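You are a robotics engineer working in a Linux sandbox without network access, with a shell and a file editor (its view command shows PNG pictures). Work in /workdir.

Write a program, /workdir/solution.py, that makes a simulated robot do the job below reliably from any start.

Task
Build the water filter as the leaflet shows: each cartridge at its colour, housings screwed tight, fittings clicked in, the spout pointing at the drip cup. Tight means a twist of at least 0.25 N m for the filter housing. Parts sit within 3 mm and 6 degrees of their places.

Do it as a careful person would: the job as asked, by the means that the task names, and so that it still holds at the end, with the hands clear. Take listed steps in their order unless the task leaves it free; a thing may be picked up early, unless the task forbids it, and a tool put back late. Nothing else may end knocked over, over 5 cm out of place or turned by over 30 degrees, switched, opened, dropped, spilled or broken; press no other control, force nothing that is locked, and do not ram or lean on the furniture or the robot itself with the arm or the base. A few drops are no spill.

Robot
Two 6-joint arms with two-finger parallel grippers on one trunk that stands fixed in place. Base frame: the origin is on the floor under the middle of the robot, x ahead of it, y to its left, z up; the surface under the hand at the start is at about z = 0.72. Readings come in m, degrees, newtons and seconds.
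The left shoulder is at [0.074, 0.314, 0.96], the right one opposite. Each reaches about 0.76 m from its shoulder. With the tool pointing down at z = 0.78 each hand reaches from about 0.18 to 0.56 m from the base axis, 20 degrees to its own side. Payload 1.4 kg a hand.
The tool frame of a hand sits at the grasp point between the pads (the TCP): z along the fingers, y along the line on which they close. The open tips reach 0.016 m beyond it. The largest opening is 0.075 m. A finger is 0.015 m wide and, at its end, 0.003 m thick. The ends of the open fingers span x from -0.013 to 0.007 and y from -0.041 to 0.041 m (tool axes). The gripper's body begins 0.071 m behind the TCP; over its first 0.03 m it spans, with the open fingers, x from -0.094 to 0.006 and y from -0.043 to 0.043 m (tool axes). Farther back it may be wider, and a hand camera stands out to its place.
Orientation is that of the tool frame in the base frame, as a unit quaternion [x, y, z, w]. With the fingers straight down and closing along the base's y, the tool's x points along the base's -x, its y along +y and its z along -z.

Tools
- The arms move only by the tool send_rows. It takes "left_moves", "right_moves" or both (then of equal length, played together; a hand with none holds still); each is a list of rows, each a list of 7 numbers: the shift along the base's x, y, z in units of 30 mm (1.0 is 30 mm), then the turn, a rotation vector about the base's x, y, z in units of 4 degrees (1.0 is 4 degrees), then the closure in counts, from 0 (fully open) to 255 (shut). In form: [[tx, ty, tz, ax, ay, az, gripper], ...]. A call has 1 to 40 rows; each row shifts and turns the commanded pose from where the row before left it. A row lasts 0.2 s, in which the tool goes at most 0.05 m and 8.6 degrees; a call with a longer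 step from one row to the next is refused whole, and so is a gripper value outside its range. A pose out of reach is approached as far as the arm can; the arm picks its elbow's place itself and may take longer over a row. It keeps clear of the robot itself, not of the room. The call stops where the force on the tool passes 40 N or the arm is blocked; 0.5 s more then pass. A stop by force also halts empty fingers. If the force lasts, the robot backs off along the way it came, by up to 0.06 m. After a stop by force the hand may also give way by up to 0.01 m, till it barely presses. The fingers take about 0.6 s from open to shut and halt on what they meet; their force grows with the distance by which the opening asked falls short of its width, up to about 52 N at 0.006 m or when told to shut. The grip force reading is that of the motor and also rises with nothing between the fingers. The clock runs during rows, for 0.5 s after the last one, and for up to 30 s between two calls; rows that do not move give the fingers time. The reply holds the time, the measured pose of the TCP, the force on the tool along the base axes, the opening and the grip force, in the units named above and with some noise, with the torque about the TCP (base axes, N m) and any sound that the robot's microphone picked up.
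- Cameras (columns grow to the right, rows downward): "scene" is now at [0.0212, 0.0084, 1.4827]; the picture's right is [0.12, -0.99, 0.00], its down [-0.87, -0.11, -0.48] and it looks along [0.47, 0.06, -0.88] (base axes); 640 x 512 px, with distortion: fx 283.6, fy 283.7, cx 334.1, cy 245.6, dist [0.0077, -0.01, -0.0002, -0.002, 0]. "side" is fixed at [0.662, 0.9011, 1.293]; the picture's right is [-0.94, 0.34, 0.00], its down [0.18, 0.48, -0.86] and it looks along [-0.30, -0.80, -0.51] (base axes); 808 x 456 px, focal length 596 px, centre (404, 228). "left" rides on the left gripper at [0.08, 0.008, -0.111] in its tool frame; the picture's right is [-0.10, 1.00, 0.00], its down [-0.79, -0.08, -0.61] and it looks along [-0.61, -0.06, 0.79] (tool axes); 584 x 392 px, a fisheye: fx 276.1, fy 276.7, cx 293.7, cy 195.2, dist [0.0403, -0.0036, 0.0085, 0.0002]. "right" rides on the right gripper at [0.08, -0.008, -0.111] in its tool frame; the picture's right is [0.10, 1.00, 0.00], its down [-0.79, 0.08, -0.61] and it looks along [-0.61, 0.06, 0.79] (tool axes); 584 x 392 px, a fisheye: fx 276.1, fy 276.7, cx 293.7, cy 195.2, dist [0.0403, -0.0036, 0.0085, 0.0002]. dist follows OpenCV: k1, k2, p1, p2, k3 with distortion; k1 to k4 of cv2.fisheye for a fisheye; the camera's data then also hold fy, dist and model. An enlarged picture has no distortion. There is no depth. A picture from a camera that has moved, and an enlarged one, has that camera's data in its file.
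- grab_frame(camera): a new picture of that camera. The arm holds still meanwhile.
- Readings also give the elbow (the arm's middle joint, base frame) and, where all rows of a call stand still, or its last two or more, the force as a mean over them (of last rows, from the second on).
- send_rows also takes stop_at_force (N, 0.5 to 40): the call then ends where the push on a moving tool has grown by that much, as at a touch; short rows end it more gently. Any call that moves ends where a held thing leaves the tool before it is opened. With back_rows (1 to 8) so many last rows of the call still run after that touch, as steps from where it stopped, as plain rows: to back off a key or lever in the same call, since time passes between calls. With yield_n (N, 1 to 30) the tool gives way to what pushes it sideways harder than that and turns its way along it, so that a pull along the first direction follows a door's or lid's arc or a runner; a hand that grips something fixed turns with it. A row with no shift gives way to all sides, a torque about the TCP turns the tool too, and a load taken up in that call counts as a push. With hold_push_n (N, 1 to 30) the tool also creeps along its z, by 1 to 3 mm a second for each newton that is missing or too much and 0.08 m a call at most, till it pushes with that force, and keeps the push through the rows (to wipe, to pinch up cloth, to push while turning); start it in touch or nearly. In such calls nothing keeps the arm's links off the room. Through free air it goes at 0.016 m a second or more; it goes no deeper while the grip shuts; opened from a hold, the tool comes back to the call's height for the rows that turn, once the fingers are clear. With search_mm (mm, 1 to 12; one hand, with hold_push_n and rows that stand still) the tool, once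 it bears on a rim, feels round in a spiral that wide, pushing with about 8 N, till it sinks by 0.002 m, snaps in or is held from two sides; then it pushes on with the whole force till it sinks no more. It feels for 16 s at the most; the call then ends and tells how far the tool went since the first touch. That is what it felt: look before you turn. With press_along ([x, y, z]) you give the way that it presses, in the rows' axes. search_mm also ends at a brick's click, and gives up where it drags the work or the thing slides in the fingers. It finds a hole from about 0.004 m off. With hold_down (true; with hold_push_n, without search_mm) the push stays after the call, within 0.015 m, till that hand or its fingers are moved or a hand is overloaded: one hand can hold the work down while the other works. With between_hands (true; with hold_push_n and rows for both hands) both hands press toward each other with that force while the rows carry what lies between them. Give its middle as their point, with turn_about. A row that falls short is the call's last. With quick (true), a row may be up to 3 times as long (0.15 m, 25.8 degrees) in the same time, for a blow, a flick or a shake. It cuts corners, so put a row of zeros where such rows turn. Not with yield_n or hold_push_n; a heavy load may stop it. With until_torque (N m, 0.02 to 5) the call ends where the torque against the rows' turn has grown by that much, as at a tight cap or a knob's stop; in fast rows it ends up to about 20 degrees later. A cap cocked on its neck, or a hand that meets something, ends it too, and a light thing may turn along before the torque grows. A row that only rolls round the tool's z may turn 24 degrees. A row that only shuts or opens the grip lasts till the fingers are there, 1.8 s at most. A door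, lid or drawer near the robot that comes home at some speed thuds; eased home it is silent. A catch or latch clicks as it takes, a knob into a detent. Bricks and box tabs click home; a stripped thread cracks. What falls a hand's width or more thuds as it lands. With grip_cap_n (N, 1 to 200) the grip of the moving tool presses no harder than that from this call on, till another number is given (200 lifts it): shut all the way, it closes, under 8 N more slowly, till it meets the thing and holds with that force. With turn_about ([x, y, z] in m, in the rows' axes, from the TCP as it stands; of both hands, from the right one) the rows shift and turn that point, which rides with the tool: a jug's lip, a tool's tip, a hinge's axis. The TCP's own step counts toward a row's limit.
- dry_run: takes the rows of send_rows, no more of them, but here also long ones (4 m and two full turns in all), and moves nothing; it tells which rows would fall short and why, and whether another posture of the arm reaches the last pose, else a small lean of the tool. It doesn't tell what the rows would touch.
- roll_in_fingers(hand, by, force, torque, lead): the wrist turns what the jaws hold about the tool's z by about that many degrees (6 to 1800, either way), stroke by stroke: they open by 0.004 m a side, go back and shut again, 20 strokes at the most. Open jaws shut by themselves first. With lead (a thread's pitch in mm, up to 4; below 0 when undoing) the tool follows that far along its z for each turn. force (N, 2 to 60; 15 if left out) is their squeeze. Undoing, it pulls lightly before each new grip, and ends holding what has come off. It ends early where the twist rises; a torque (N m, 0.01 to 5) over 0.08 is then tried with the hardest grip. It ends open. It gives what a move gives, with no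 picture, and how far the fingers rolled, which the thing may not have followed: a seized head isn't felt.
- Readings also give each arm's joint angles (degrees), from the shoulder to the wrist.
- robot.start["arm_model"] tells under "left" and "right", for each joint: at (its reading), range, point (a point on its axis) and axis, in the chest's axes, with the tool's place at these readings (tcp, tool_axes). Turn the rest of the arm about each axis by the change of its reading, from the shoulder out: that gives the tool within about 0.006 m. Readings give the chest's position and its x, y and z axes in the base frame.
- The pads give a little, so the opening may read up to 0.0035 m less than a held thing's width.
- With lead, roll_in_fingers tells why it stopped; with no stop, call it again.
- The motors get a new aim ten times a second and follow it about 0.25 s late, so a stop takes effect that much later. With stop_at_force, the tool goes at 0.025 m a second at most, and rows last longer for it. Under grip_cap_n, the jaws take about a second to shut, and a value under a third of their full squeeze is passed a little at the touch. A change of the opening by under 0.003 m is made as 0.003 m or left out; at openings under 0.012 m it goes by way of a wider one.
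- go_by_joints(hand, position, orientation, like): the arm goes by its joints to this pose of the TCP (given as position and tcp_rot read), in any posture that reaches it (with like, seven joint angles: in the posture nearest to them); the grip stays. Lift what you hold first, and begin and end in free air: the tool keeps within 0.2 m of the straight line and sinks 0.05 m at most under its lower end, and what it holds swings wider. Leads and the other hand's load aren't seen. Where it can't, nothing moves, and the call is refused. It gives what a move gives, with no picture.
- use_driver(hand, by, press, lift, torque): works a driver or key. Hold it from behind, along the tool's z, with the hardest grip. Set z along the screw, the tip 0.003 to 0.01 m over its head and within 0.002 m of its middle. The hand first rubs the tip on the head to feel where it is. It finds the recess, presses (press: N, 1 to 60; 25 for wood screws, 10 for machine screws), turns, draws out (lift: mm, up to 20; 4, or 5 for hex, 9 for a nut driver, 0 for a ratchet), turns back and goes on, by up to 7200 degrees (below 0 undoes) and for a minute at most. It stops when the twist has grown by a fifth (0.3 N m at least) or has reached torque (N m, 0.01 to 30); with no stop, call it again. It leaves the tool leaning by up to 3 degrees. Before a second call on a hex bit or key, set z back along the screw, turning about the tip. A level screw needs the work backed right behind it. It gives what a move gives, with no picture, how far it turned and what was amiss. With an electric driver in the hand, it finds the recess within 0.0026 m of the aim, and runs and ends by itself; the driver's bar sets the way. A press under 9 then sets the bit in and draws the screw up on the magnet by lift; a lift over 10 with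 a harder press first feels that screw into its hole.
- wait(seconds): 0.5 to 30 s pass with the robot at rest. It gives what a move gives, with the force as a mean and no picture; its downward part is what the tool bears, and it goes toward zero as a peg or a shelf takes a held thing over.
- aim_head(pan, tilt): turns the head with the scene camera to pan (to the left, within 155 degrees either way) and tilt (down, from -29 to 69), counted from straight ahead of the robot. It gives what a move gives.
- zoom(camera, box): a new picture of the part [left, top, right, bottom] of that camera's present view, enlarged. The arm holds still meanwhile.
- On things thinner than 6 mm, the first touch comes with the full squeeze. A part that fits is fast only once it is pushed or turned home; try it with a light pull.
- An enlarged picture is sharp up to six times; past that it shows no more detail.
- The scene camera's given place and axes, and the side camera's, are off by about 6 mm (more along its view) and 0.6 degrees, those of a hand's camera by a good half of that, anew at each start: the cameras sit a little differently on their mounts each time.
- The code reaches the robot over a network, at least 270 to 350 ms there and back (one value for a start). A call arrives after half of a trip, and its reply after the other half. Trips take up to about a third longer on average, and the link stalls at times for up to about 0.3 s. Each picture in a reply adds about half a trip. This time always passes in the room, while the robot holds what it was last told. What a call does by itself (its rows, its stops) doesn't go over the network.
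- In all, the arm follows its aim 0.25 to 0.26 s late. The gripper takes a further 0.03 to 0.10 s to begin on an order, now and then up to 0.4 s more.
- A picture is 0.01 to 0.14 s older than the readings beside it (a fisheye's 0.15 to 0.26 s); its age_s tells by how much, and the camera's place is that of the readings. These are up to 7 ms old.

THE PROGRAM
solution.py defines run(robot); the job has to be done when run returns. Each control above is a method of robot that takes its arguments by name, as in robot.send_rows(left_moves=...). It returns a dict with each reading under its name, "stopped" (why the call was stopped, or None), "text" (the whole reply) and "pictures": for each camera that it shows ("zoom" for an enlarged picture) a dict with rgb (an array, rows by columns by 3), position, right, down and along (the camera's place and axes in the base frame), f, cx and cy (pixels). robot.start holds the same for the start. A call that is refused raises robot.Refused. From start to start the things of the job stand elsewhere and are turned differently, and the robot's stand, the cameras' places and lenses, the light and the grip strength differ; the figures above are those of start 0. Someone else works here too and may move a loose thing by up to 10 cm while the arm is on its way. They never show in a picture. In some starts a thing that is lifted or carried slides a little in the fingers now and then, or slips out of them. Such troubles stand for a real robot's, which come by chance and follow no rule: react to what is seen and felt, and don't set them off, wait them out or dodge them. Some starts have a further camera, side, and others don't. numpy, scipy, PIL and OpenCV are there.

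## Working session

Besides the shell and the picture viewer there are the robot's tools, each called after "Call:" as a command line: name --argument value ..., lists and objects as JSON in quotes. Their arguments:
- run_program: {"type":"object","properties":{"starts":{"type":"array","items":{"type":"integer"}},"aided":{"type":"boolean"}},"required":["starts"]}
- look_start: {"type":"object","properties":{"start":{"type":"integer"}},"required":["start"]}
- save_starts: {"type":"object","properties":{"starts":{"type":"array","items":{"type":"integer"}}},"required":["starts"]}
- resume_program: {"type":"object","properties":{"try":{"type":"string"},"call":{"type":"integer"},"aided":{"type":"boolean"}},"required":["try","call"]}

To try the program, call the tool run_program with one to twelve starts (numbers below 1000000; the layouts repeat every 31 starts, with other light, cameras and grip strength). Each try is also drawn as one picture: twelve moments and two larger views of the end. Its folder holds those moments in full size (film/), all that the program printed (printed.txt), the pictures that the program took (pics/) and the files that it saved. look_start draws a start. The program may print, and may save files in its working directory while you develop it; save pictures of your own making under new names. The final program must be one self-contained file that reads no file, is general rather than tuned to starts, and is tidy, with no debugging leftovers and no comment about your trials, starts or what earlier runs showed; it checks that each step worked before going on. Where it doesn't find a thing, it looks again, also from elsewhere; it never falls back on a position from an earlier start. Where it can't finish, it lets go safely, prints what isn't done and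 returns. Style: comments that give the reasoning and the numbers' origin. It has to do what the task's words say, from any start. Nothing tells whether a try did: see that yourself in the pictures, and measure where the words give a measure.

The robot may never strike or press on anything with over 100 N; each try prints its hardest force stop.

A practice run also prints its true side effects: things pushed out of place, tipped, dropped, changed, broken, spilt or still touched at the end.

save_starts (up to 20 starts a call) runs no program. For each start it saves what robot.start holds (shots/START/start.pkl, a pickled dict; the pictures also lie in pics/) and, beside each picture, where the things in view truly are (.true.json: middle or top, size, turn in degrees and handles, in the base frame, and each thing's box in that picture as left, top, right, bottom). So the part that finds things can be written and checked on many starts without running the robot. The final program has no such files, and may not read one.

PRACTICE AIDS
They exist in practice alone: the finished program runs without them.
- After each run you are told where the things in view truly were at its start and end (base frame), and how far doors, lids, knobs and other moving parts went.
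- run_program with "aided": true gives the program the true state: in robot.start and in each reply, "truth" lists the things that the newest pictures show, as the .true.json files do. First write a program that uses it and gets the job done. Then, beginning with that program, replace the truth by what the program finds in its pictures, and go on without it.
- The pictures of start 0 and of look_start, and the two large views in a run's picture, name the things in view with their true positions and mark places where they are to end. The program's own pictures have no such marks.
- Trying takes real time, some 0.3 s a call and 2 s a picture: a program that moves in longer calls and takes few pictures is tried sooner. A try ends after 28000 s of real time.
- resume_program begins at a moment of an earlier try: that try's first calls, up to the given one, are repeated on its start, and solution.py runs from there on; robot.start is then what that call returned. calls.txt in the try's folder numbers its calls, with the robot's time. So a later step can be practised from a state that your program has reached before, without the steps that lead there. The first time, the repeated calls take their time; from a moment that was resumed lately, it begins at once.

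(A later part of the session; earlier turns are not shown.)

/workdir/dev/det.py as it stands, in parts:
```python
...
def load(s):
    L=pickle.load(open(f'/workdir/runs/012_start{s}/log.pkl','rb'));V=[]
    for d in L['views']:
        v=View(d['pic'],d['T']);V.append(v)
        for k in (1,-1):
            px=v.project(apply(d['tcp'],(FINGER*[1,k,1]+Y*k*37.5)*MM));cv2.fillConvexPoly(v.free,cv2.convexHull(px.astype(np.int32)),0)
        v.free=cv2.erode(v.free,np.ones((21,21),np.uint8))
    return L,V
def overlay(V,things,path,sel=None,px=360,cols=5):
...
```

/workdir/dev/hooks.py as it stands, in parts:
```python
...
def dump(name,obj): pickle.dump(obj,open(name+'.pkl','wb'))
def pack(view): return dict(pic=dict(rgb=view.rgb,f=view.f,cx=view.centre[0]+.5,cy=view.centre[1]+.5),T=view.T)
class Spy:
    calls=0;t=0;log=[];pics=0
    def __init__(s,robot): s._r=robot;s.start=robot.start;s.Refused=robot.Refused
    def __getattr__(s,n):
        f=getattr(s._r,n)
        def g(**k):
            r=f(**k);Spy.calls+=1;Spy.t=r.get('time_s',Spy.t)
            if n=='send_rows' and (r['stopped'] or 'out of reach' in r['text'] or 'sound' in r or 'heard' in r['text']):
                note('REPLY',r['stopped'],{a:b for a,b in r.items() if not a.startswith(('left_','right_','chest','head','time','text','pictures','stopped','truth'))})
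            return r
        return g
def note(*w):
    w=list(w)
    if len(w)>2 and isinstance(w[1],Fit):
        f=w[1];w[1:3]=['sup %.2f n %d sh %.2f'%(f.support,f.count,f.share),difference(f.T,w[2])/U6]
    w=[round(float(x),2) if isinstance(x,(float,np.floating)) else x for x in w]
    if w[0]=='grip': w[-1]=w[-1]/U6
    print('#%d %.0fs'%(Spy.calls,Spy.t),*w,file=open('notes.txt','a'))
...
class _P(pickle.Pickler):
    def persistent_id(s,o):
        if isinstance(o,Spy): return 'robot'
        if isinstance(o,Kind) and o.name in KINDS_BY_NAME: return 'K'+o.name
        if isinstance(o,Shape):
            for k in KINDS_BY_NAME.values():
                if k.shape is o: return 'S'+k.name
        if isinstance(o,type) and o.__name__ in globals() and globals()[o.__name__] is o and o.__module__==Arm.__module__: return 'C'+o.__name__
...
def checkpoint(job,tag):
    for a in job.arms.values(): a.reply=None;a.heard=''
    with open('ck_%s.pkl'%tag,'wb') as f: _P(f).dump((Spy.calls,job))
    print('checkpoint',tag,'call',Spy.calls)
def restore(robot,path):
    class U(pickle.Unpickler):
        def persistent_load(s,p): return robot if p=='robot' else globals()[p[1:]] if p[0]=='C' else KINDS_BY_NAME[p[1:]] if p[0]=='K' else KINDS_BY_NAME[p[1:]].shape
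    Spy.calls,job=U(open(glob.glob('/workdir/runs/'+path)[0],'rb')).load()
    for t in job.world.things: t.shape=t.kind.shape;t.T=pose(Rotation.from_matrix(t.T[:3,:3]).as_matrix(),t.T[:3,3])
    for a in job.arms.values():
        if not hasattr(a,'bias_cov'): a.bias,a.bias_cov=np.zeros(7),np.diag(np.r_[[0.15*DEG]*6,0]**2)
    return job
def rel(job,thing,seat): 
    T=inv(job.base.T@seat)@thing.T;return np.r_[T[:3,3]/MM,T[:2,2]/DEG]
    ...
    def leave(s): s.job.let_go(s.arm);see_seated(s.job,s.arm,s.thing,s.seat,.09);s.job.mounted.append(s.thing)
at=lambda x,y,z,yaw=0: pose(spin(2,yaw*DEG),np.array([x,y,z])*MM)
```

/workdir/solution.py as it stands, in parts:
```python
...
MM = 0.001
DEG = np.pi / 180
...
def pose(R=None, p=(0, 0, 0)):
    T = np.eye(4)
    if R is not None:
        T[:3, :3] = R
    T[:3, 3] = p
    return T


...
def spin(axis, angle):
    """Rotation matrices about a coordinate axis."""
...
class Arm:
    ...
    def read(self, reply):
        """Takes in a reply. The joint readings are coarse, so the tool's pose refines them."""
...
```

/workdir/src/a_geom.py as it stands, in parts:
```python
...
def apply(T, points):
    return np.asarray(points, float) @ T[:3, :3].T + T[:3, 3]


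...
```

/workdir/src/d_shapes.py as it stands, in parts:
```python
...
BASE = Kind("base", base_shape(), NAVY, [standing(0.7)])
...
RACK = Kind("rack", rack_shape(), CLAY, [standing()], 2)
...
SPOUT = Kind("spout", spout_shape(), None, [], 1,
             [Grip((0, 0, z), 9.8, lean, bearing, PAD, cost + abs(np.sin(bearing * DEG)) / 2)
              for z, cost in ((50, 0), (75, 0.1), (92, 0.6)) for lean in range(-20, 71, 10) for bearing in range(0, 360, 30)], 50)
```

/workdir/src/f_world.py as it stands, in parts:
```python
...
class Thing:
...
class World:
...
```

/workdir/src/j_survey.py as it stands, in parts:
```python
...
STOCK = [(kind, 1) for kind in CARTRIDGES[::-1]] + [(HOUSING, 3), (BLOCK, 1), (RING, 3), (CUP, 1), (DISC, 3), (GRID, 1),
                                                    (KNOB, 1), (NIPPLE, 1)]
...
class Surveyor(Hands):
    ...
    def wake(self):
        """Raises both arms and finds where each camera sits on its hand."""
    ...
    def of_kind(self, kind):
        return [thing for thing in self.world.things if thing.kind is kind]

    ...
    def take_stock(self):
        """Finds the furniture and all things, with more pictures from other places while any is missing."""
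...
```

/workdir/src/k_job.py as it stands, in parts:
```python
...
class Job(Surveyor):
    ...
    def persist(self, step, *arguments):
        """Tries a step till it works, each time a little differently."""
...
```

```bash
cd /workdir; cat src/i_hands.py src/j_survey.py
```

```text
from h_plan import *

# ----------------------------------------------------------------------------------------------
# Moving, looking, picking up and putting down
# ----------------------------------------------------------------------------------------------


def done(stopped):
    if stopped:
        raise Trouble(stopped)


def waiting_posture(arm):
    return arm.joints_for(pose(attitude(0, 25 * DEG), [0.25, 0.3 * SIDE[arm.hand], 1.03]))


def disc_round(point, radius):
    return point + radius * np.array([X, -X, Y, -Y])


class Hands:
    def __init__(self, robot):
        self.arms = {hand: Arm(robot, hand) for hand in SIDE}
        self.world = World()
        self.planner = Planner(self.world, self.arms.values())
        self.draw = np.random.default_rng(3)
        self.base = None
        self.active = None      # the arm that is not in its waiting posture
        self.clear = 0.0        # the height to which its TCP must rise before it may go elsewhere

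    # ---- moving

    def go(self, arm, q, speed=0.2):
        if self.active not in (None, arm):
            self.park(self.active)
        self.active, self.clear = arm, 0.0
        legs = self.world.route(arm, q) if joint_room(q) > 0 else None
        if legs is None:
            raise Trouble("no free way")
        for leg in legs:
            done(arm.follow([leg], speed))

    def park(self, arm):
        self.go(arm, waiting_posture(arm))
        self.active = None

    def settle(self, arm, T, point, tolerance):
        """Lands at a pose in free air, until a point of the tool frame is where that pose puts it."""
        for _ in range(4):
            done(arm.land(T))
            miss = apply(arm.tcp, point) - apply(T, point)
            note("land", miss / MM)
            if norm(miss * [1, 1, 0.6]) < tolerance:
                break

    def lift(self, arm, rise):
        way = Z if arm.held else upward(arm.tcp)
        while joint_room(arm.joints_for(shifted(arm.tcp, way * rise))) < 0 < rise:
            rise -= 5 * MM
        if rise > 0:
            done(arm.ease_to(shifted(arm.tcp, way * rise), 6 * MM))

    # ---- looking

    def shoot(self, arm, points):
        view = arm.shoot(points)
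        if arm.held:
            arm.held.T = view.T @ inv(arm.mount) @ arm.in_hand
        return view

    def frame(self, arm, thing, *more):
        """A picture that takes in a thing and more points."""
        if arm.held:
            arm.held.T = arm.tcp @ arm.in_hand
        return self.shoot(arm, np.vstack([thing.centre + 1.2 * (thing.corners - thing.centre), *more]))

    def viewpoints(self, arm, point, near, far, count):
        """Free postures, high over the table, from which the camera sees a point beside the fingers."""
        n, uniform = 4000, self.draw.uniform
        R = attitude(heading(point - waist(arm.hand)) + uniform(-80, 80, n) * DEG, uniform(-15, 50, n) * DEG,
                     uniform(-70, 70, n) * DEG)
        ray = unit(np.stack([uniform(-0.55, 0.55, n), uniform(-0.85, -0.28, n), np.ones(n)], 1))
        T = poses(R, point - np.einsum("nij,nj->ni", R, apply(arm.mount, ray * uniform(near, far, (n, 1)))))
        q = arm.joints_for(T[T[:, 2, 3] > 0.91])
        q = q[joint_room(q) > 6 * DEG][:3 * count]
        return q[self.world.ease(arm, q, arm.opening).min(1) > 3][:count] if len(q) else q

    def look_from_elsewhere(self, point, radius, near=0.22, far=0.36):
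        """The arm and a picture of the surroundings of a point, from a new side."""
        arms = sorted(self.arms.values(), key=lambda a: norm(point - waist(a.hand)) - 0.15 * (a is self.active))
        for arm in arms:
            for q in self.viewpoints(arm, point, near, far, 3)[:1]:
                self.go(arm, q)
                return arm, self.shoot(arm, disc_round(point, radius))
        raise Trouble("no place to look from")

    def locate(self, view, thing, cov, T=None):
        """Fits a thing in a view, leaving out the edges that other things hide."""
        cover([view], self.world.others(thing))
        T = thing.T if T is None else T
        found = fit(view, thing.shape, T, cov)
        for wider in (1.5, 2.5):
            if found.support < 0.7:
                found = max(found, fit(view, thing.shape, T, cov * wider ** 2), key=lambda f: f.support)
        return found

    def see_holder(self, arm, view, holder):
        """Places the base or the block, and what rides on it, as this hand sees it now. Returns a
        function that gives the covariance of that at any point."""
        place = holder.T[:3, 3]
        level = pose(spin(2, heading(holder.T[:3, 0])), [*place[:2], TABLE]) @ holder.kind.rests[0]
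        found = self.locate(view, holder, arm.doubt(place) + spread([2 * MM, 2 * MM, MM], [0, 0, DEG]), level)
        note(holder.kind.name, found, holder.T)
        if found.support < 0.4 and found.count > 60:
            holder.lost = True
            raise Trouble("the %s is not where it was" % holder.kind.name)
        if found.support > 0.4:
            self.world.move(holder, found.T)
        return lambda point: about(point, place) @ found.cov @ about(point, place).T

    def see_loose(self, arm, view, thing):
        """Places a thing that is not held as this hand sees it now."""
        place = thing.T[:3, 3]
        if thing.kind is SPOUT and thing.holder:    # its mirror finish shows its turn, but not its place
            cov = self.see_holder(arm, view, thing.holder)(place) + spread(0.3 * MM, np.array([0.7, 0.7, 4]) * DEG)
        else:
            cov = arm.doubt(place) + about_centre(thing.shape, thing.T, [4, 4, 1], [1.5, 1.5, 4])
        found = self.locate(view, thing, cov)
        note("loose", found, thing.T, colour_match(view, thing.shape, found.T))
        if found.support < 0.5 or colour_match(view, thing.shape, found.T) < 0.35:
            thing.lost = True
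            raise Trouble("it is not where it was")
        thing.T = found.T

    def see_held(self, arm, view):
        """Measures how the thing sits in the fingers: it may have slid or tipped between the pads."""
        thing, tcp = arm.held, view.T @ inv(arm.mount)
        M = about(thing.T[:3, 3], apply(tcp, TIP)) @ np.kron(np.eye(2), tcp[:3, :3])
        found = self.locate(view, thing, M @ spread(np.array([3, 0.7, 3]) * MM, np.array([1, 4, 1]) * DEG) @ M.T)
        note("held", found, thing.T)
        if found.support < 0.4 and found.count > 15:
            raise Trouble("it is not seen in the fingers")
        thing.T, arm.in_hand = found.T, inv(tcp) @ found.T

    # ---- picking up and putting down

    def pick(self, arm, thing, grip, turn):
        relative = turn @ grip.T
        goal, opening = thing.T @ relative, min(grip.width + SPARE, OPEN)
        rise = rise_for(thing, thing.T, goal)
        self.go(arm, arm.joints_for(shifted(goal, upward(goal) * rise)))
        arm.width = grip.width
        arm.grip(opening)
        self.see_loose(arm, self.frame(arm, thing), thing)
        goal = thing.T @ relative
        if not np.isfinite(self.world.stance_costs(arm, goal[None], opening, rise)[0]):
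            raise Trouble("seen from close by, that grip has no room")
        self.clear = arm.tcp[2, 3]
        self.settle(arm, shifted(goal, upward(goal) * (rise - 10 * MM)), TIP, 2.5 * MM)
        for tolerance in (1.6, 2.5, 4):
            done(arm.ease_to(goal))
            if norm(apply(arm.tcp, TIP) - apply(goal, TIP)) < tolerance * MM:
                break
        else:
            raise Trouble("something is in the fingers' way")
        arm.grip(0, grip_cap_n=thing.kind.squeeze)
        note("grip", arm.opening / MM, arm.squeeze, difference(arm.tcp, goal))
        # The pads give by up to 3.5 mm, so thin things read as shut; the picture tells of those.
        if not -6 * MM < arm.opening - grip.width < 3 * MM:
            thing.lost = True
            raise Trouble("the fingers did not close on it")
        arm.hold(thing)
        thing.holder = None
        self.lift(arm, 40 * MM)
        self.clear = 0.0
        self.see_held(arm, self.frame(arm, thing))

    def turn_costs(self, arm, T, rise):
        """What it costs to put the held thing at pose T, for each of its turns."""
        thing, before = arm.held, arm.held.T
        arm.held, thing.T = None, T
        costs = self.world.stance_costs(arm, T @ thing.kind.turns @ inv(arm.in_hand), min(arm.width + SPARE, OPEN), rise)
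        arm.held, thing.T = thing, before
        return costs

    def bring(self, arm, T, rise):
        """Carries the held thing to `rise` above pose T. Returns the turn about its z that suits best."""
        costs = self.turn_costs(arm, T, rise)
        if not np.isfinite(costs.min()):
            raise Trouble("it can't be put there with this grip")
        turn = arm.held.kind.turns[np.argmin(costs)]
        self.go(arm, arm.joints_for(shifted(T @ turn @ inv(arm.in_hand), Z * rise)), 0.15)
        self.clear = arm.tcp[2, 3]
        return turn

    def let_go(self, arm):
        thing = arm.held
        arm.hold(None)
        thing.T = arm.tcp @ arm.in_hand
        arm.grip(min(arm.width + SPARE, OPEN))
        self.lift(arm, rise_for(thing, thing.T, arm.tcp))
        self.clear = 0.0

    def put_down(self, arm, T):
        """Leaves the held thing on the table. The aim lies 2 mm deep, so that it surely touches."""
        thing = arm.held
        T = T @ self.bring(arm, T, 35 * MM)
        self.see_held(arm, self.frame(arm, thing))
        self.settle(arm, shifted(T @ inv(arm.in_hand), Z * 15 * MM), arm.in_hand[:3, 3], 4 * MM)
        done(arm.ease_to(shifted(T @ inv(arm.in_hand), Z * -2 * MM)))
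        self.let_go(arm)
        thing.T = pose(T[:3, :3], [*thing.T[:2, 3], T[2, 3]])
        self.see_loose(arm, self.frame(arm, thing), thing)

    def put_aside(self, arm):
        """Leaves the held thing wherever there is room near by."""
        thing = arm.held
        thing.T = arm.tcp @ arm.in_hand
        rests = self.planner.spare_rests(thing)
        costs = [self.turn_costs(arm, T, 35 * MM).min() + 3 * norm(T[:3, 3] - thing.T[:3, 3]) for T in rests]
        if not np.isfinite(min(costs, default=np.inf)):
            raise Trouble("no room to put it down")
        self.put_down(arm, rests[int(np.argmin(costs))])
from i_hands import *

# ----------------------------------------------------------------------------------------------
# Getting to know the arms and the table, and finding things again
# ----------------------------------------------------------------------------------------------
# Postures whose pictures together cover the table, for the left arm and mirrored for the right one:
# x, y, z of the TCP, lean and bearing.
SURVEY = ((0.34, 0.10, 1.0, 15, -20), (0.24, 0.10, 0.98, 0, -20), (0.24, 0.30, 0.98, -10, 0),
          (0.35, 0.31, 1.0, 3, 12), (0.43, 0.30, 1.0, 20, 0), (0.44, 0.20, 1.02, 32, 10))
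# What the leaflet lists, and what that stands in; tall things first, since they hide the others.
STOCK = [(kind, 1) for kind in CARTRIDGES[::-1]] + [(HOUSING, 3), (BLOCK, 1), (RING, 3), (CUP, 1), (DISC, 3), (GRID, 1),
                                                    (KNOB, 1), (NIPPLE, 1)]
RACK_TOP = 12


class Surveyor(Hands):
    def sweep(self, arm, postures=SURVEY, scatter=0.0):
        """Wide pictures from postures over the table."""
        s = SIDE[arm.hand]
        for posture in postures:
            x, y, z, lean, bearing = posture + scatter * self.draw.uniform(-1, 1, 5) * [0.05, 0.05, 0.01, 10, 25]
            q = arm.joints_for(pose(attitude(s * bearing * DEG, lean * DEG), [x, s * y, z]))
            if joint_room(q) > 0 and self.world.ease(arm, q[None], arm.opening).min() > 2:
                self.go(arm, q, 0.25)
                for left, right in ((-1.15, 0.05), (-0.05, 1.15)):
                    yield self.shoot(arm, apply(arm.tcp @ arm.mount, [[left, -0.95, 1], [right, 0.25, 1]]))

    def survey(self, scatter=0.0):
        arms = sorted(self.arms.values(), key=lambda arm: arm is not self.active)
        return [view for arm in arms for view in self.sweep(arm, scatter=scatter)]

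    def wake(self):
        """Raises both arms and finds where each camera sits on its hand."""
        for arm in self.arms.values():
            arm.agree()
            done(arm.follow([waiting_posture(arm)]))
        for arm in self.arms.values():
            for _ in range(3):
                if arm.find_fingers():
                    break
                self.look_from_elsewhere(np.array([0.35, 0.25 * SIDE[arm.hand], TABLE]), 0.1, 0.3, 0.4)

    def spot_base(self):
        """The base, by its blue label, as an arm that is not yet calibrated sees it."""
        for scatter in (0, 1, 1):
            for arm in self.arms.values():
                for q in self.viewpoints(arm, np.array([0.45, 0.02, TABLE]), 0.36, 0.46, 2 + scatter):
                    self.go(arm, q, 0.25)
                    view = self.shoot(arm, disc_round(np.array([0.45, 0.02, TABLE]), 0.22))
                    for group in filter(None, guesses(view, BASE)):
                        found = best_of(view, BASE.shape, group, arm.doubt(group[0][:3, 3]))
                        note("spot", found, found.T)
                        if found.support > 0.7 and found.share > 0.6:
                            return arm, [(view.q, view.side, inv(view.T) @ found.T, found.cov)]
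        raise Trouble("the base is not found")

    def sight_base(self, arm, base, sightings):
        """Looks at the base from the eight postures that tell most about the arm's errors (each time
        the one that adds most information). Returns where this arm takes the base to be."""
        middle = base[:3, 3] + Z * 0.03
        postures = list(self.viewpoints(arm, middle, 0.25, 0.45, 150))
        noise = np.repeat([0.6 * MM, 0.15 * DEG], 3)[:, None]
        gains = [J.T @ J for J in (arm.error_jacobian(q, 0, middle) / noise * ERROR_SIZE for q in postures)]
        known, chosen = np.eye(len(ERROR_SIZE)), []
        while len(sightings) < 8 and postures:
            while len(chosen) + len(sightings) < 8 and postures:
                k = int(np.argmax([np.linalg.slogdet(known + gain)[1] for gain in gains]))
                known += gains.pop(k)
                chosen.append(postures.pop(k))
            while chosen:
                self.go(arm, chosen.pop(int(np.argmin([norm(q - arm.q) for q in chosen]))), 0.25)
                view = self.shoot(arm, apply(base, BASE.shape.corners * 1.2))
                found = self.locate(view, Thing(BASE, base), 2 * arm.doubt(base[:3, 3]))
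                note("cal", found, base)
                if found.support > 0.6 and found.share > 0.4:
                    sightings.append((view.q, view.side, inv(view.T) @ found.T, found.cov))
                    base = calibrate(arm, sightings, base, True)
        return base

    def learn_arms(self):
        """Calibrates both arms on the base, which is taken to stand midway between their verdicts."""
        first, sightings = self.spot_base()
        seen = first.tcp @ first.mount @ sightings[0][2]
        base = calibrate(first, sightings, pose(spin(2, heading(seen[:3, 0])), [*seen[:2, 3], TABLE]) @ BASE.rests[0], True)
        records, verdicts = {arm: sightings if arm is first else [] for arm in self.arms.values()}, []
        for arm in sorted(records, key=lambda arm: arm is not first):
            base = self.sight_base(arm, base, records[arm])
            verdicts.append(base)
        base = nudged(verdicts[0], difference(verdicts[1], verdicts[0]) / 2)
        for arm, sightings in records.items():
            calibrate(arm, sightings, base, False)
        note("base at", base[:3, 3] / MM, heading(base[:3, 0]) / DEG, difference(*verdicts) / MM)
        self.base = Thing(BASE, base)
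        self.world.things.append(self.base)

    def find_furniture(self, views):
        """The table's corner gives the walls and the neighbouring work place, which is kept clear of."""
        world = self.world
        corners = [pose(None, [x, y, TABLE]) for x in np.arange(0.15, 0.24, 0.01) for y in np.arange(-0.58, -0.4, 0.01)]
        table = find_among(views, TABLE_TOP, world.things, corners)
        if table is None:
            return False
        x, y, _ = table.T[:3, 3]
        boards = [pose(spin(2, turn * DEG), [x + dx, y + dy, TABLE]) @ LEAFLET.rests[0] for turn in (-5, -2, 1, 4)
                  for dx in np.arange(0.36, 0.425, 0.01) for dy in np.arange(0.45, 0.56, 0.015)]
        leaflet = find_among(views, LEAFLET, world.things, boards)
        if leaflet is None:
            return False
        world.screens = [leaflet, Thing(LEAFLET, pose(None, [x + 0.385, y + 1.155, TABLE]) @ LEAFLET.rests[0]),
                         obstacle((0.15, 0.945, 0), (0.32, 2, 0.05), table.T)]
        world.room[2:] = [obstacle((-1, -1, 0), (2, y, 2)), obstacle((x + 0.58, -1, 0), (2, 2, 2)),
                          obstacle((0.05, 1.1, 0), (0.4, 2, 0.2), table.T)]
        return True

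    def of_kind(self, kind):
        return [thing for thing in self.world.things if thing.kind is kind]

    def find_spout(self, views, known):
        for block in self.of_kind(BLOCK):
            spout = find_among(views, SPOUT, known, block.T @ poses(spin(2, np.arange(36) * 10 * DEG), Z * BLOCK_TOP * MM))
            if spout:
                turn = heading((inv(block.T) @ spout.T)[:3, 0])
                return [Thing(SPOUT, block.T @ pose(spin(2, turn), Z * BLOCK_TOP * MM), block)]
        return []

    def take_stock(self):
        """Finds the furniture and all things, with more pictures from other places while any is missing."""
        world, views = self.world, []
        for scatter in (0, 1, 1):
            views += self.survey(scatter)
            for kind, count in STOCK:
                if len(self.of_kind(kind)) < count:
                    world.things += find(views, kind, world.others(None), count - len(self.of_kind(kind)),
                                         (RACK_TOP, 0) if kind is RING else (0,))
            if not self.of_kind(SPOUT):
                world.things += self.find_spout(views, world.others(None))
            furnished = world.screens or self.find_furniture(views)
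            missing = [kind.name for kind, count in STOCK + [(SPOUT, 1)] if len(self.of_kind(kind)) < count]
            if furnished and not missing:
                break
        else:
            raise Trouble("not found: " + ", ".join(missing or ["the table's corner and the leaflet"]))
        rack = find_among(views, RACK, world.others(None), [
            pose(R, [*ring.T[:2, 3], TABLE]) for ring in self.of_kind(RING) for R in spin(2, headings(RACK, np.eye(4)))])
        world.things += [rack] if rack else []

    def find_again(self, thing):
        """Looks round the place where a thing was last seen, and then over the whole table."""
        views, spot = [], np.r_[thing.centre[:2], TABLE + 0.02]
        for stage in range(5):
            if stage < 3:
                views += [self.look_from_elsewhere(spot, 0.17)[1] for _ in range(2 - min(stage, 1))]
            else:
                views += self.survey(stage - 3)
            known = [t for t in self.world.others(thing) if t.holder is not thing and not t.lost]
            if thing.kind is SPOUT:
                found = self.find_spout(views, known)
            else:
                found = find(views, thing.kind, known, levels=(0,)) or find(views, thing.kind, known, levels=(RACK_TOP, DECK))
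            if found:
                self.world.move(thing, min(found[0].T @ thing.kind.turns, key=lambda T: norm(difference(T, thing.T)[3:])))
                thing.holder, thing.lost = found[0].holder, False
                return
        raise Trouble("the %s is not found" % thing.kind.name)
```

```bash
cd /workdir; cat src/k_job.py; cat dev/det.py dev/off.py dev/fits.py
```

```text
from j_survey import *

# ----------------------------------------------------------------------------------------------
# The job
# ----------------------------------------------------------------------------------------------
ATTEMPTS = 9
SCREW_GRIP = 108 * MM   # so high on a housing that the fingers pass over the neighbours' discs


class Seat:
    """Where a thing is to end on the base (mm, degrees), and how it gets there.

    gates: the heights above that place at which it has to find its way onto or into something, each
    with the seat whose thing forms that gate, if any. release: the height at which it is let go.
    proud: how much too high it may then look, which is well under the lowest gate."""

    def __init__(self, kind, place, gates, release, proud, turn=0):
        self.kind, self.gates, self.release, self.proud = kind, gates, release * MM, proud * MM
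        self.T = pose(spin(2, turn * DEG), np.multiply(place, MM))
        self.thing = None       # the thing that sits there
        self.fast = kind is not HOUSING

    @property
    def rise(self):
        return (self.gates[0][0] + 25) * MM


def leaflet_steps():
    """The seats, step by step. Within a step the leaflet leaves the order free."""
    rings = [Seat(RING, (x, COLLAR_Y, DECK), [(17, None)], 17, 4.5) for x in COLLAR_X]
    cartridges = [Seat(kind, (x, COLLAR_Y, DECK), [(24.6, None)], 1, 7) for kind, x in zip(CARTRIDGES, COLLAR_X)]
    discs = [Seat(DISC, (x, COLLAR_Y, DECK + CAP_TOP), [(10, under)], 0, 5) for under, x in zip(cartridges, COLLAR_X)]
    housings = [Seat(HOUSING, (x, COLLAR_Y, DECK + 4), [(111, under), (13.4, None)], 3, 11.5)
                for under, x in zip(discs, COLLAR_X)]
    cup = Seat(CUP, (FRAME_X, FRAME_Y, SHELF), [(4.4, None)], -1.5, 3)
    grid = Seat(GRID, (FRAME_X, FRAME_Y, SHELF + 4), [(15.6, None)], -2, 5)
    knob, nipple, spout = (Seat(kind, (SOCKETS[name][0], SOCKET_Y, SOCKETS[name][1]), [(length, None)], 0, 3.5, 180)
                           for kind, name, length in ((KNOB, "knob", STEM), (NIPPLE, "nipple", STEM),
                                                      (SPOUT, "spout", SPOUT_STEM)))
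    return [rings, cartridges, discs, housings, [cup], [grid], [knob, nipple], [spout]]


class Job(Surveyor):
    def __init__(self, robot):
        super().__init__(robot)
        self.refused = robot.Refused
        self.steps = leaflet_steps()
        self.seats = [seat for step in self.steps for seat in step]

    # ---- putting a thing on its seat

    def fetch(self, seat):
        """Takes the easiest loose thing of the seat's kind, in a grip that serves there."""
        used = [other.thing for other in self.seats]
        things = [thing for thing in self.of_kind(seat.kind) if thing not in used]
        if len(things) > 1:
            things.sort(key=lambda thing: self.planner.effort(thing, self.base.T @ seat.T, seat.rise + 5 * MM))
        for _ in range(4):
            goal = self.base.T @ seat.T
            arm, grip, turn, target = self.planner.next_move(things[0], goal, seat.rise + 5 * MM)
            self.pick(arm, things[0], grip, turn)
            if target is goal:
                return arm
            self.put_down(arm, target)
        raise Trouble("no grip serves")

    def take_aim(self, arm, seat, under):
        """Looks at the held thing and the base in one picture, so that the arm's errors drop out.
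        Returns the pose to aim at, which follows the top of the thing underneath, since that may lean."""
        view = self.frame(arm, arm.held, disc_round(apply(self.base.T, seat.T[:3, 3] * [1, 0.3, 0] + Z * 0.03), 0.08))
        self.see_held(arm, view)
        doubt = self.see_holder(arm, view, self.base)
        aim = self.base.T @ seat.T
        if under:
            T, play = self.base.T @ under.T, 2 * MM if under.kind is DISC else 0.5 * MM
            found = self.locate(view, under.thing, doubt(T[:3, 3]) + spread([play, play, 0.3 * MM], 1.2 * DEG), T)
            note("under", found, T)
            if found.support > 0.4:
                top = Z * under.thing.shape.corners[:, 2].max() - Z * 5 * MM
                under.thing.T, aim = found.T, shifted(aim, (apply(found.T, top) - apply(T, top)) * [1, 1, 0])
        return aim

    def pass_gate(self, arm, seat, turn, gate, under):
        """Shakes the held thing down through a gate; after a miss it circles on the way."""
        def goal(height, across=(0, 0)):
            return shifted(aim @ turn, aim[:3, :3] @ [*across, height]) @ inv(arm.in_hand)

        def height():
            T = inv(aim) @ arm.tcp @ arm.in_hand
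            note("at", T[:3, 3] / MM, T[:2, 2] / DEG, arm.force)
            return T[2, 3]

        depth = min(9 * MM, gate - seat.release)
        for attempt in range(5):
            aim = self.take_aim(arm, seat, under)
            self.settle(arm, goal(gate + 10 * MM), arm.in_hand[:3, 3], 1.5 * MM)
            if attempt == 0:
                aim = self.take_aim(arm, seat, under)
            if depth <= 0:
                done(arm.ease_to(goal(gate), 2 * MM))
                height()
                return goal
            rows, radius = 18 + 6 * min(attempt, 2), 1.5 * MM * min(attempt, 2)
            done(arm.shake([goal(gate + 7 * MM - (7 * MM + depth) * k / rows,
                                 radius * min(1, 2 * k / rows, (rows - k) / 3) * np.array([np.cos(0.7 * k), np.sin(0.7 * k)]))
                            for k in range(1, rows + 1)]))
            passed = gate - min(3.5 * MM, 0.35 * depth)
            if height() < passed:
                self.see_held(arm, self.frame(arm, arm.held))       # it may have slid up in the fingers instead
                if height() < passed + MM:
                    return goal
            self.lift(arm, gate + 12 * MM - height())
        raise Trouble("it does not go in")

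    def click(self, arm):
        """Pushes a fitting harder and harder, up to the 30 N that any push fit needs, till it snaps."""
        arm.heard = ""
        for force in (8, 14, 20, 26, 32, 36):
            stopped = arm.exert(-force * np.eye(6)[2], arm.in_hand[:3, 3])
            note("push", force, arm.force, arm.heard, stopped)
            if stopped or "snap" in arm.heard or "click" in arm.heard:
                break
        arm.relax()
        return "snap" in arm.heard or "click" in arm.heard

    def measure(self, arm, view, seat, thing):
        """How a thing lies relative to its seat; None if it isn't seen there."""
        self.see_holder(arm, view, self.base)
        found = self.locate(view, thing, spread(np.array([2, 2, 5]) * MM, 3 * DEG), self.base.T @ seat.T)
        T = inv(self.base.T @ seat.T) @ found.T
        note("seated", thing.kind.name, found.support, found.count, T[:3, 3] / MM, T[:2, 2] / DEG, heading(T[:3, 0]) / DEG)
        if found.support < 0.5:
            return None
        thing.T = found.T
        return T

    def sits(self, arm, seat, thing, proud):
        """Whether a thing is on its seat; a doubtful picture is followed by others from elsewhere."""
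        thing.T = self.base.T @ seat.T
        view = self.frame(arm, thing, disc_round(thing.T[:3, 3], 0.09))
        for look in range(3):
            T = self.measure(arm, view, seat, thing)
            askew = T is not None and not thing.kind.round and abs(wrap(heading(T[:3, 0]), np.pi)) > 5.5 * DEG
            if T is not None and norm(T[:2, 3]) < 3.5 * MM and T[2, 3] < proud and T[2, 2] > np.cos(5.5 * DEG) and not askew:
                thing.T = self.base.T @ seat.T @ pose(None, Z * max(T[2, 3], 0) * (not seat.fast))
                return True
            if look < 2:
                arm, view = self.look_from_elsewhere(thing.centre, 0.1, 0.18, 0.3)
        thing.lost = T is None
        return False

    def install(self, seat):
        arm = self.fetch(seat)
        thing = arm.held
        turn = self.bring(arm, self.base.T @ seat.T, seat.rise)
        for k, (gate, under) in enumerate(seat.gates):
            goal = self.pass_gate(arm, seat, turn, gate * MM, under)
            lower = (seat.gates[k + 1][0] + 17) * MM if k + 1 < len(seat.gates) else seat.release
            if lower < gate * MM - 9 * MM:
                done(arm.ease_to(goal(lower)))
        clicked = thing.kind not in (KNOB, NIPPLE, SPOUT) or self.click(arm)
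        self.let_go(arm)
        thing.holder = self.base
        if not (self.sits(arm, seat, thing, seat.proud) and clicked):
            raise Trouble("it does not sit as it should")
        seat.thing = thing

    # ---- screwing

    def screw_grip(self, thing, lean, bearing):
        R = attitude(bearing, lean)
        return poses(R, thing.T[:3, 3] + Z * SCREW_GRIP - R @ PAD)

    def stroke(self, thing):
        """The arm, lean and range of bearings that give the longest free stroke round a housing."""
        strokes = []
        for arm in self.arms.values():
            bearings = heading(thing.T[:3, 3] - waist(arm.hand)) + np.arange(-110, 111, 5) * DEG
            for lean in np.arange(0, 51, 10) * DEG:
                costs = self.world.stance_costs(arm, self.screw_grip(thing, lean, bearings), 0.068, 45 * MM)
                for first in range(len(bearings)):
                    for last in range(first + 4, len(bearings)):
                        worst = costs[first:last + 1].max()
                        strokes.append((worst + 2 / (bearings[last] - bearings[first]) + (lean > 41 * DEG),
                                        arm, lean, bearings[last], bearings[first]))
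        cost, *stroke = min(strokes, key=lambda s: s[0] + self.planner.whim * self.draw.random())
        note("STROKE", cost, stroke[0].hand, np.array(stroke[1:]) / DEG)
        if not np.isfinite(cost):
            raise Trouble("no room to turn it")
        return stroke

    def twist(self, arm):
        """The torque with which the hand turns the housing, clockwise from above."""
        return (arm.torque - np.cross(arm.tcp[:3, :3] @ PAD, arm.force))[2]

    def tighten(self, arm):
        """Leans on the housing with 0.8 N m, of which about 0.55 arrive. Tells whether it held against
        well over the 0.25 N m asked for, twice in a row."""
        arm.grip(0, grip_cap_n=40)
        held = 0
        for attempt in range(8):
            done(arm.exert(-0.8 * np.eye(6)[5], PAD))
            note("twist", self.twist(arm), heading(arm.tcp[:3, 1]) / DEG, arm.force)
            held = held + 1 if self.twist(arm) > 0.4 else 0
            if held == 2 or self.twist(arm) < 0.15 or joint_room(arm.q) < 3 * DEG:
                break
        arm.relax()
        return held == 2

    def screw(self, seat):
        """Turns a housing down in strokes: two turns of a 4 mm thread. The grip of a stroke slips at
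        0.5 N m, so that the end of the thread can't be rammed."""
        thing = seat.thing
        arm, lean, start, end = self.stroke(thing)
        self.go(arm, arm.joints_for(shifted(self.screw_grip(thing, lean, start), Z * 45 * MM)))
        arm.width = 0.068 - SPARE
        arm.grip(0.068)
        self.clear = arm.tcp[2, 3]
        self.settle(arm, shifted(self.screw_grip(thing, lean, start), Z * 35 * MM), PAD, 2.5 * MM)
        turned_by, tight, stiff = 0.0, False, False
        while not tight and turned_by < 1500 * DEG:
            view = self.frame(arm, thing, disc_round(thing.T[:3, 3], 0.08))
            self.see_holder(arm, view, self.base)
            found = self.locate(view, thing, spread(np.array([1, 1, 2]) * MM, DEG))
            note("housing", found, thing.T, (inv(self.base.T @ seat.T) @ found.T)[:3, 3] / MM)
            if found.support > 0.5:
                thing.T = pose(thing.T[:3, :3], found.T[:3, 3])
            done(arm.ease_to(self.screw_grip(thing, lean, start)))
            tight = stiff and self.tighten(arm)
            if not tight:
                arm.grip(0, grip_cap_n=25)
                bearings = np.linspace(start, end, int((start - end) / (5 * DEG)) + 2)
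                path = [shifted(T, -Z * MM * (1 + 4 * (start - b) / (2 * np.pi)))
                        for b, T in zip(bearings, self.screw_grip(thing, lean, bearings))]
                before = heading(arm.tcp[:3, 1])
                stopped = arm.follow([arm.exact_joints_for(T) for T in path[1:]], 0.12, until_torque=0.3)
                gone = (before - heading(arm.tcp[:3, 1]) + 0.5) % (2 * np.pi) - 0.5
                turned_by += gone
                stiff = bool(stopped) or self.twist(arm) > 0.2 or turned_by > 800 * DEG
                note("stroke", gone / DEG, turned_by / DEG, self.twist(arm), stopped, difference(arm.tcp, path[-1])[:3] / MM)
                arm.relax()
            arm.grip(0.068)
            if not tight:
                thing.T = shifted(thing.T, -Z * 4 * MM * gone / (2 * np.pi))
                back = np.linspace(start - gone, start, int(gone / (8 * DEG)) + 3)[1:]
                done(arm.follow([arm.exact_joints_for(T) for T in self.screw_grip(thing, lean, back)], 0.2))
        self.lift(arm, 45 * MM)
        self.clear = 0.0
        seat.fast = True
        seat.fast = self.sits(arm, seat, thing, 3 * MM) and tight
        if not seat.fast:
            raise Trouble("it is not screwed down tight")

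    # ---- the whole

    def recover(self):
        """Brings the working hand into the clear, empties it, and finds whatever has gone missing."""
        arm = self.active
        if arm and arm.held:
            try:
                if arm.opening < arm.width - 6 * MM:
                    raise Trouble("the fingers are empty")
                self.see_held(arm, self.frame(arm, arm.held))
            except Trouble:
                arm.held.lost = True
                arm.hold(None)
        if arm and not arm.held and arm.opening < arm.width + SPARE / 2:
            arm.grip(min(arm.width + SPARE, OPEN))
        if arm and self.clear:
            self.lift(arm, self.clear - arm.tcp[2, 3])
            self.clear = 0.0
        if arm and arm.held:
            self.put_aside(arm)
        for thing in self.world.things:
            if thing.lost:
                self.find_again(thing)

    def persist(self, step, *arguments):
        """Tries a step till it works, each time a little differently."""
        for attempt in range(ATTEMPTS):
            self.planner.whim = 0.25 * attempt
            try:
                self.recover()
                return step(*arguments)
            except (Trouble, self.refused) as trouble:
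                note("TROUBLE", step.__name__, trouble)
                last = trouble
        raise Trouble(str(last))

    def build(self):
        self.wake()
        self.persist(self.learn_arms)
        self.take_stock()
        for step in self.steps:
            # Far seats first, as seen from where the things lie, so that none is built in.
            source = np.mean([thing.centre for seat in step for thing in self.of_kind(seat.kind)], 0)
            for seat in sorted(step, key=lambda seat: -norm(apply(self.base.T, seat.T[:3, 3]) - source)):
                if seat.thing is None:
                    self.persist(self.install, seat)
                if not seat.fast:
                    self.persist(self.screw, seat)

    def withdraw(self):
        for thing in self.world.things:
            thing.lost = False
        self.persist(lambda: self.active and self.park(self.active))


def run(robot):
    job = Job(robot)
    for stage in (job.build, job.withdraw):
        try:
            stage()
        except (Trouble, robot.Refused) as trouble:
            print("Stopped:", trouble)
    undone = [seat.kind.name + " not screwed tight" * bool(seat.thing) for seat in job.seats if not (seat.thing and seat.fast)]
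    print("Not done: " + ", ".join(undone) if undone else "The water filter is built.")
import sys;sys.path[:0]=['/workdir/dev']
from off import *
import off,time
def load(s):
    L=pickle.load(open(f'/workdir/runs/012_start{s}/log.pkl','rb'));V=[]
    for d in L['views']:
        v=View(d['pic'],d['T']);V.append(v)
        for k in (1,-1):
            px=v.project(apply(d['tcp'],(FINGER*[1,k,1]+Y*k*37.5)*MM));cv2.fillConvexPoly(v.free,cv2.convexHull(px.astype(np.int32)),0)
        v.free=cv2.erode(v.free,np.ones((21,21),np.uint8))
    return L,V
def overlay(V,things,path,sel=None,px=360,cols=5):
    ims=[]
    for v in V if sel is None else [V[i] for i in sel]:
        im=v.rgb[...,::-1].copy()
        for t in things:
            cover([v],[u for u in things if u is not t and u.kind is not TABLE_TOP]);o=Outline(v,t.shape,t.T,most=150)
            for u in o.pixels: cv2.circle(im,tuple(u.round().astype(int).tolist()),2,(0,255,255),-1)
        ims.append(cv2.resize(im,(px,px),interpolation=cv2.INTER_AREA))
    while len(ims)%cols: ims.append(ims[0]*0)
    cv2.imwrite(path,np.vstack([np.hstack(ims[i:i+cols]) for i in range(0,len(ims),cols)]))
def detect(L,V):
    known=[Thing(BASE,L['base']@BASE.rests[0])];t0=time.time();tt={}
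    for kind,n in [(k,1) for k in CARTRIDGES[::-1]]+[(HOUSING,3),(BLOCK,1),(RING,3),(RACK,1),(CUP,1),(DISC,3),(GRID,1),(KNOB,1),(NIPPLE,1)]:
        f=find(V,kind,known,n);known+=f;tt[kind.name[:4]]=round(time.time()-t0,1);t0=time.time()
        if len(f)<n: print('MISSING',kind.name,n-len(f))
    return known,tt
if __name__=='__main__':
    if len(sys.argv)>2: off.note=lambda *a:None
    for s in sys.argv[1:]:
        L,V=load(s);known,tt=detect(L,V);err=[]
        for t in L['truth']:
            d=[apply(k.T,k.shape.centre)-t['centre'] for k in known if k.kind.name in t['name']]
            err.append(round(min(map(norm,d))/MM) if d else None)
        print(s,err,round(sum(tt.values())),tt if len(sys.argv)==2 else '')
        pickle.dump([(k.kind.name,k.T) for k in known],open(f'/tmp/det{s}.pkl','wb'))
"offline: from off import *  -> names of solution.py; job=restore(None,'013_start0/ck_cal.pkl')"
import sys;sys.path[:0]=['/workdir/dev']
exec(compile(open('/workdir/solution.py').read(),'solution.py','exec'),globals())
from sheet import sheet
def note(*w):
    w=list(w)
    if len(w)>2 and isinstance(w[1],Fit):
        f=w[1];w[1:3]=['sup %.2f n %d sh %.2f'%(f.support,f.count,f.share),difference(f.T,w[2])/U6]
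    print(*w)

import json
def records(path):
    out=[]
    for f in sorted(glob.glob('/workdir/runs/'+path)):
        with open(f,'rb') as h:
            while 1:
                try: out.append(dict(pickle.load(h),run=os.path.dirname(f)))
                except EOFError: break
    return out
_js={}
def view_of(r):
    if r['run'] not in _js: _js[r['run']]=[(f,json.load(open(f))) for f in glob.glob(r['run']+'/pics/*zoom.json')]
    f,j=min(_js[r['run']],key=lambda x:norm(np.subtract(x[1]['position'],r['key'][0]))*100+norm(np.subtract(x[1]['along'],r['key'][1]))*10+abs(x[1]['f']-r['key'][2])*.01)
    v=View(dict(j,rgb=cv2.imread(f[:-4]+'png')[...,::-1].copy()),r['viewT']);v.free=np.kron(np.unpackbits(r['free'])[:292*292].reshape(292,292),np.ones((2,2),np.uint8))
    v.covers=[(KINDS_BY_NAME[k].shape,T,1.5*MM) for k,T in r['covers'] if k in KINDS_BY_NAME];return v
import sys,glob;sys.path[:0]=['/workdir/dev']
from sheet import *
run=sorted(glob.glob('/workdir/runs/'+sys.argv[1]+'*'))[0];fs=sorted(glob.glob(run+'/fits/*.jpg'))
sel=[f for f in fs if any(int(a.split('-')[0])<=int(f[-8:-4])<=int(a.split('-')[-1]) for a in sys.argv[4:])] if len(sys.argv)>4 else fs
sheet(sel,'/workdir/pics/s.png',int(sys.argv[2]),int(sys.argv[3]))
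```

```bash
cd /workdir; cat > dev/build.py <<'E'
"""build.py [experiment.py|-] : concatenates src/*.py into solution.py; with an argument adds dev hooks, else strips notes"""
import sys,glob,re,ast
parts=[]
for f in sorted(glob.glob('/workdir/src/*.py')):
    t=re.sub(r'^from [a-z]_\w+ import \*\n','',open(f).read(),flags=re.M).strip('\n')
    parts.append(t)
text='\n\n\n'.join(parts)+'\n'
if len(sys.argv)>1:
    text+='\n\n'+open('/workdir/dev/hooks.py').read()
    if sys.argv[1]!='-': text+='\n\n'+open(sys.argv[1]).read()
else:
    drop=set()
    for n in ast.walk(ast.parse(text)):
        if isinstance(n,ast.Expr) and isinstance(n.value,ast.Call) and getattr(n.value.func,'id','')=='note':
            drop|=set(range(n.lineno-1,n.end_lineno))
    text='\n'.join(l for i,l in enumerate(text.split('\n')) if i not in drop)
compile(text,'solution.py','exec')
open('/workdir/solution.py','w').write(text)
E
python3 - <<'E'
t=open('/workdir/dev/hooks.py').read()
t=t[:t.index('def rel(job')]
t=t.replace("""    with open('ck_%s.pkl'%tag,'wb') as f: _P(f).dump((Spy.calls,job))
    print('checkpoint',tag,'call',Spy.calls)""","""    os.makedirs('ck',exist_ok=True)
    with open('ck/%04d.pkl'%Spy.calls,'wb') as f: _P(f).dump((Spy.calls,job))
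    note('CHECKPOINT',tag,'cpu %.0f'%time.process_time())""")
t=t.replace("""    for t in job.world.things: t.shape=t.kind.shape;t.T=pose(Rotation.from_matrix(t.T[:3,:3]).as_matrix(),t.T[:3,3])
    for a in job.arms.values():
        if not hasattr(a,'bias_cov'): a.bias,a.bias_cov=np.zeros(7),np.diag(np.r_[[0.15*DEG]*6,0]**2)
""","")
t=t.replace("        if isinstance(o,Spy): return 'robot'\n","        if isinstance(o,Spy): return 'robot'\n        if o is Spy.Refused: return 'refused'\n")
t=t.replace("return robot if p=='robot' else","return robot if p=='robot' else (robot.Refused if robot else KeyError) if p=='refused' else")
t=t.replace("calls=0;t=0;log=[];pics=0","calls=0;t=0;log=[];pics=0;Refused=KeyError").replace("s.Refused=robot.Refused","Spy.Refused=robot.Refused")
t+='''
at=lambda x,y,z,yaw=0: pose(spin(2,yaw*DEG),np.array([x,y,z])*MM)
RESUME=None;UNTIL=None;SAVE_VIEWS=True
_persist=Job.persist
def _p(self,step,*a):
    tag=step.__name__+(' %s %d'%(a[0].kind.name,a[0].T[0,3]/MM) if a else '')
    checkpoint(self,tag)
    if UNTIL and UNTIL in tag: raise SystemExit
    return _persist(self,step,*a)
Job.persist=_p
_survey=Surveyor.survey
def _sv(self,*a,**k):
    V=_survey(self,*a,**k)
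    if SAVE_VIEWS: dump('survey_%04d'%Spy.calls,[dict(pack(v),free=np.packbits(v.free)) for v in V])
    return V
Surveyor.survey=_sv
_run=run
def run(robot):
    global Job
    robot=Spy(robot);J=Job
    if RESUME:
        job=restore(robot,RESUME);Job=lambda r:job
    try: _run(robot)
    except SystemExit: pass
    except Exception:
        note(traceback.format_exc());print(traceback.format_exc()[-400:])
    Job=J
    note('END cpu %.0f'%time.process_time());print('calls',Spy.calls,'troubles',open('notes.txt').read().count('TROUBLE'))
'''
open('/workdir/dev/hooks.py','w').write(t)
E
python3 dev/build.py - && echo built; head -5 runs/030_start4/calls.txt; ls runs/030_start4; python3 -m pyflakes solution.py 2>&1 | head
```

```text
built
1 3.5 s send_rows
2 7.4 s send_rows
3 7.8 s grab_frame
calls.txt
film
film.png
moves.pkl
pics
printed.txt
solution.py
python3.13: No module named pyflakes
```

```bash
cd /workdir; python3 - <<'E'
t=open('dev/hooks.py').read()
t=t.replace("""    checkpoint(self,tag)
    if UNTIL and UNTIL in tag: raise SystemExit
    return _persist(self,step,*a)
""","""    if tag in self.__dict__.setdefault('_done',set()): return
    checkpoint(self,tag)
    if UNTIL and UNTIL in tag: raise SystemExit
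    r=_persist(self,step,*a)
    if not a: self._done.add(tag)
    return r
""")
open('dev/hooks.py','w').write(t)
t=open('src/k_job.py').read()
t=t.replace("""        self.wake()
        self.persist(self.learn_arms)
        self.take_stock()
""","""        for step in (self.wake, self.learn_arms, self.take_stock):
            self.persist(step)
""")
open('src/k_job.py','w').write(t)
t=open('dev/det.py').read()
t=t[:t.index('def detect')]+'''
def detect(L,V):
    job=object.__new__(Job);job.world=World();job.base=Thing(BASE,L['base']@BASE.rests[0]);job.world.things.append(job.base)
    job.survey=lambda scatter=0: V if scatter==0 else 1/0
    t0=time.time()
    try: job.take_stock()
    except ZeroDivisionError: print('INCOMPLETE',[kind.name for kind, count in STOCK + [(SPOUT, 1)] if len(job.of_kind(kind)) < count],len(job.world.screens))
    return job,time.time()-t0
if __name__=='__main__':
    if len(sys.argv)>2: off.note=lambda *a:None
    for s in sys.argv[1:]:
        L,V=load(s);job,tt=detect(L,V);err=[];known=job.world.things
        for t in L['truth']:
            d=[apply(k.T,k.shape.centre)-t['centre'] for k in known if k.kind.name in t['name']]
            err.append(round(min(map(norm,d))/MM) if d else None)
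        print(s,err,round(tt),'rack',len(job.of_kind(RACK)),flush=True)
        overlay(V,known+job.world.screens[:1],f'/tmp/det{s}.jpg')
        job.survey=None
        off._P(open(f'/tmp/det{s}.pkl','wb')).dump((0,job))
'''
open('dev/det.py','w').write(t)
E
python3 dev/build.py - ; export OMP_NUM_THREADS=1; time python3 dev/det.py 0
```

```text
find ceramic cartridge 0.7450614592717807 [0.58 0.32 0.78] [-0.03 -0.    1.  ]
find ceramic cartridge 0.7448414911580015 [0.58 0.32 0.78] [-0.03 -0.    1.  ]
find ceramic cartridge 0.7441039961459753 [0.58 0.32 0.78] [-0.02 -0.    1.  ]
find ceramic cartridge 0.743977700848622 [0.58 0.32 0.78] [-0.02 -0.    1.  ]
find ceramic cartridge 0.7432510312038483 [0.58 0.32 0.78] [-0.02 -0.    1.  ]
find ceramic cartridge 0.4362284363213091 [0.62 0.34 0.74] [0.88 0.48 0.01]
find ceramic cartridge 0.3909612487006497 [ 0.39 -0.24  0.74] [-1.    0.01 -0.02]
find ceramic cartridge 0.35172942497528753 [ 0.38 -0.23  0.74] [ 1.   -0.01  0.03]
find ceramic cartridge 0.34054567520657186 [0.62 0.32 0.74] [ 1.   -0.01  0.02]
find ceramic cartridge 0.3046320979502198 [ 0.42 -0.24  0.74] [-1.    0.01 -0.04]
find ceramic cartridge 0.2966135471671818 [0.32 0.11 0.74] [-0.17  0.99  0.03]
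find ceramic cartridge 0.2957911245436743 [0.32 0.02 0.74] [-0.15  0.99 -0.01]
find ceramic cartridge 0.2844922464835376 [ 0.38 -0.24  0.78] [ 0.01 -0.08  1.  ]
find ceramic cartridge 0.2784612592147225 [0.33 0.   0.74] [ 0.16 -0.99 -0.03]
find ceramic cartridge 0.2749538649786807 [ 0.33 -0.01  0.74] [ 0.15 -0.99  0.02]
find ceramic cartridge 0.27064404956503685 [0.33 0.02 0.74] [ 0.18 -0.98 -0.03]
find ceramic cartridge 0.26679978824426065 [0.31 0.13 0.74] [-0.16  0.99 -0.05]
find ceramic cartridge 0.2582114825827181 [0.32 0.07 0.74] [ 0.17 -0.99 -0.01]
find ceramic cartridge 0.2563605116080919 [0.32 0.04 0.74] [-0.15  0.99 -0.03]
find ceramic cartridge 0.2556820010944558 [0.31 0.12 0.74] [-0.16  0.99 -0.  ]
find ceramic cartridge 0.24026182572339513 [ 0.42 -0.2   0.74] [1.   0.01 0.02]
find ceramic cartridge 0.23443752251046132 [0.31 0.06 0.74] [ 0.14 -0.99  0.03]
find ceramic cartridge 0.21730997164152005 [0.31 0.12 0.74] [ 0.16 -0.99  0.02]
find ceramic cartridge 0.21730476046127753 [0.3  0.15 0.78] [-0.09  0.01  1.  ]
find ceramic cartridge 0.20073560702803778 [0.32 0.12 0.78] [-0.06  0.03  1.  ]
find ceramic cartridge 0.18656627554312943 [0.31 0.09 0.77] [-0.02 -0.01  1.  ]
find carbon cartridge 0.8753221063576592 [0.48 0.27 0.78] [-0.01 -0.01  1.  ]
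find sediment cartridge 0.8233024454814896 [0.3  0.23 0.78] [-0.02  0.    1.  ]
find housing 0.9243969676141784 [0.35 0.36 0.78] [-0.02 -0.03  1.  ]
find housing 0.8628450493086947 [0.46 0.34 0.78] [-0.02 -0.02  1.  ]
find housing 0.8087647990587313 [0.66 0.41 0.75] [ 1.   -0.06 -0.01]
find block 0.9432197808089039 [ 0.42 -0.23  0.73] [0. 0. 1.]
find seal ring 0.9667557932263815 [0.33 0.07 0.73] [ 0.01 -0.    1.  ]
find seal ring 0.9651609142483663 [0.31 0.16 0.73] [0.01 0.01 1.  ]
find seal ring 0.9594771241830067 [ 0.34 -0.02  0.73] [-0. -0.  1.]
find drip cup 0.8901592199084396 [ 0.26 -0.14  0.73] [-0.02  0.    1.  ]
find spacer disc 0.9768215659292192 [ 0.41 -0.33  0.72] [ 0.01 -0.01  1.  ]
find spacer disc 0.959375 [ 0.32 -0.36  0.72] [ 0.01 -0.02  1.  ]
find spacer disc 0.9177627016568358 [ 0.51 -0.12  0.72] [ 0.01 -0.02  1.  ]
find drip grid 0.9151535682023487 [0.28 0.42 0.73] [-0.01  0.    1.  ]
find knob 0.9472125828429631 [ 0.58 -0.24  0.73] [-0.22 -0.97 -0.02]
find inlet nipple 0.7949089331793032 [ 0.61 -0.16  0.73] [ 1.  -0.1 -0. ]
find inlet nipple 0.7921350054072258 [ 0.61 -0.16  0.73] [ 1.  -0.1 -0. ]
find inlet nipple 0.78933151511259 [ 0.61 -0.16  0.73] [ 1.  -0.1 -0. ]
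find inlet nipple 0.2517857142857143 [0.39 0.53 0.73] [-0.53  0.85 -0.01]
find inlet nipple 0.23444414093791446 [ 0.61 -0.16  0.73] [ 0.87 -0.5   0.03]
among spout 0.7409010080074304 [ 0.42 -0.23  0.74] 25.779299169654717
among table 0.0 [ 0.22 -0.46  0.7 ] 0.41219730117700604
INCOMPLETE [] 0
0 [0, 1, 1, 3, 2, 2, 3, 2, 2, 5, 2, 3, 4, 3, 4, 3] 23 rack 0
real	0m24.442s
user	0m23.603s
sys	0m0.410s
```

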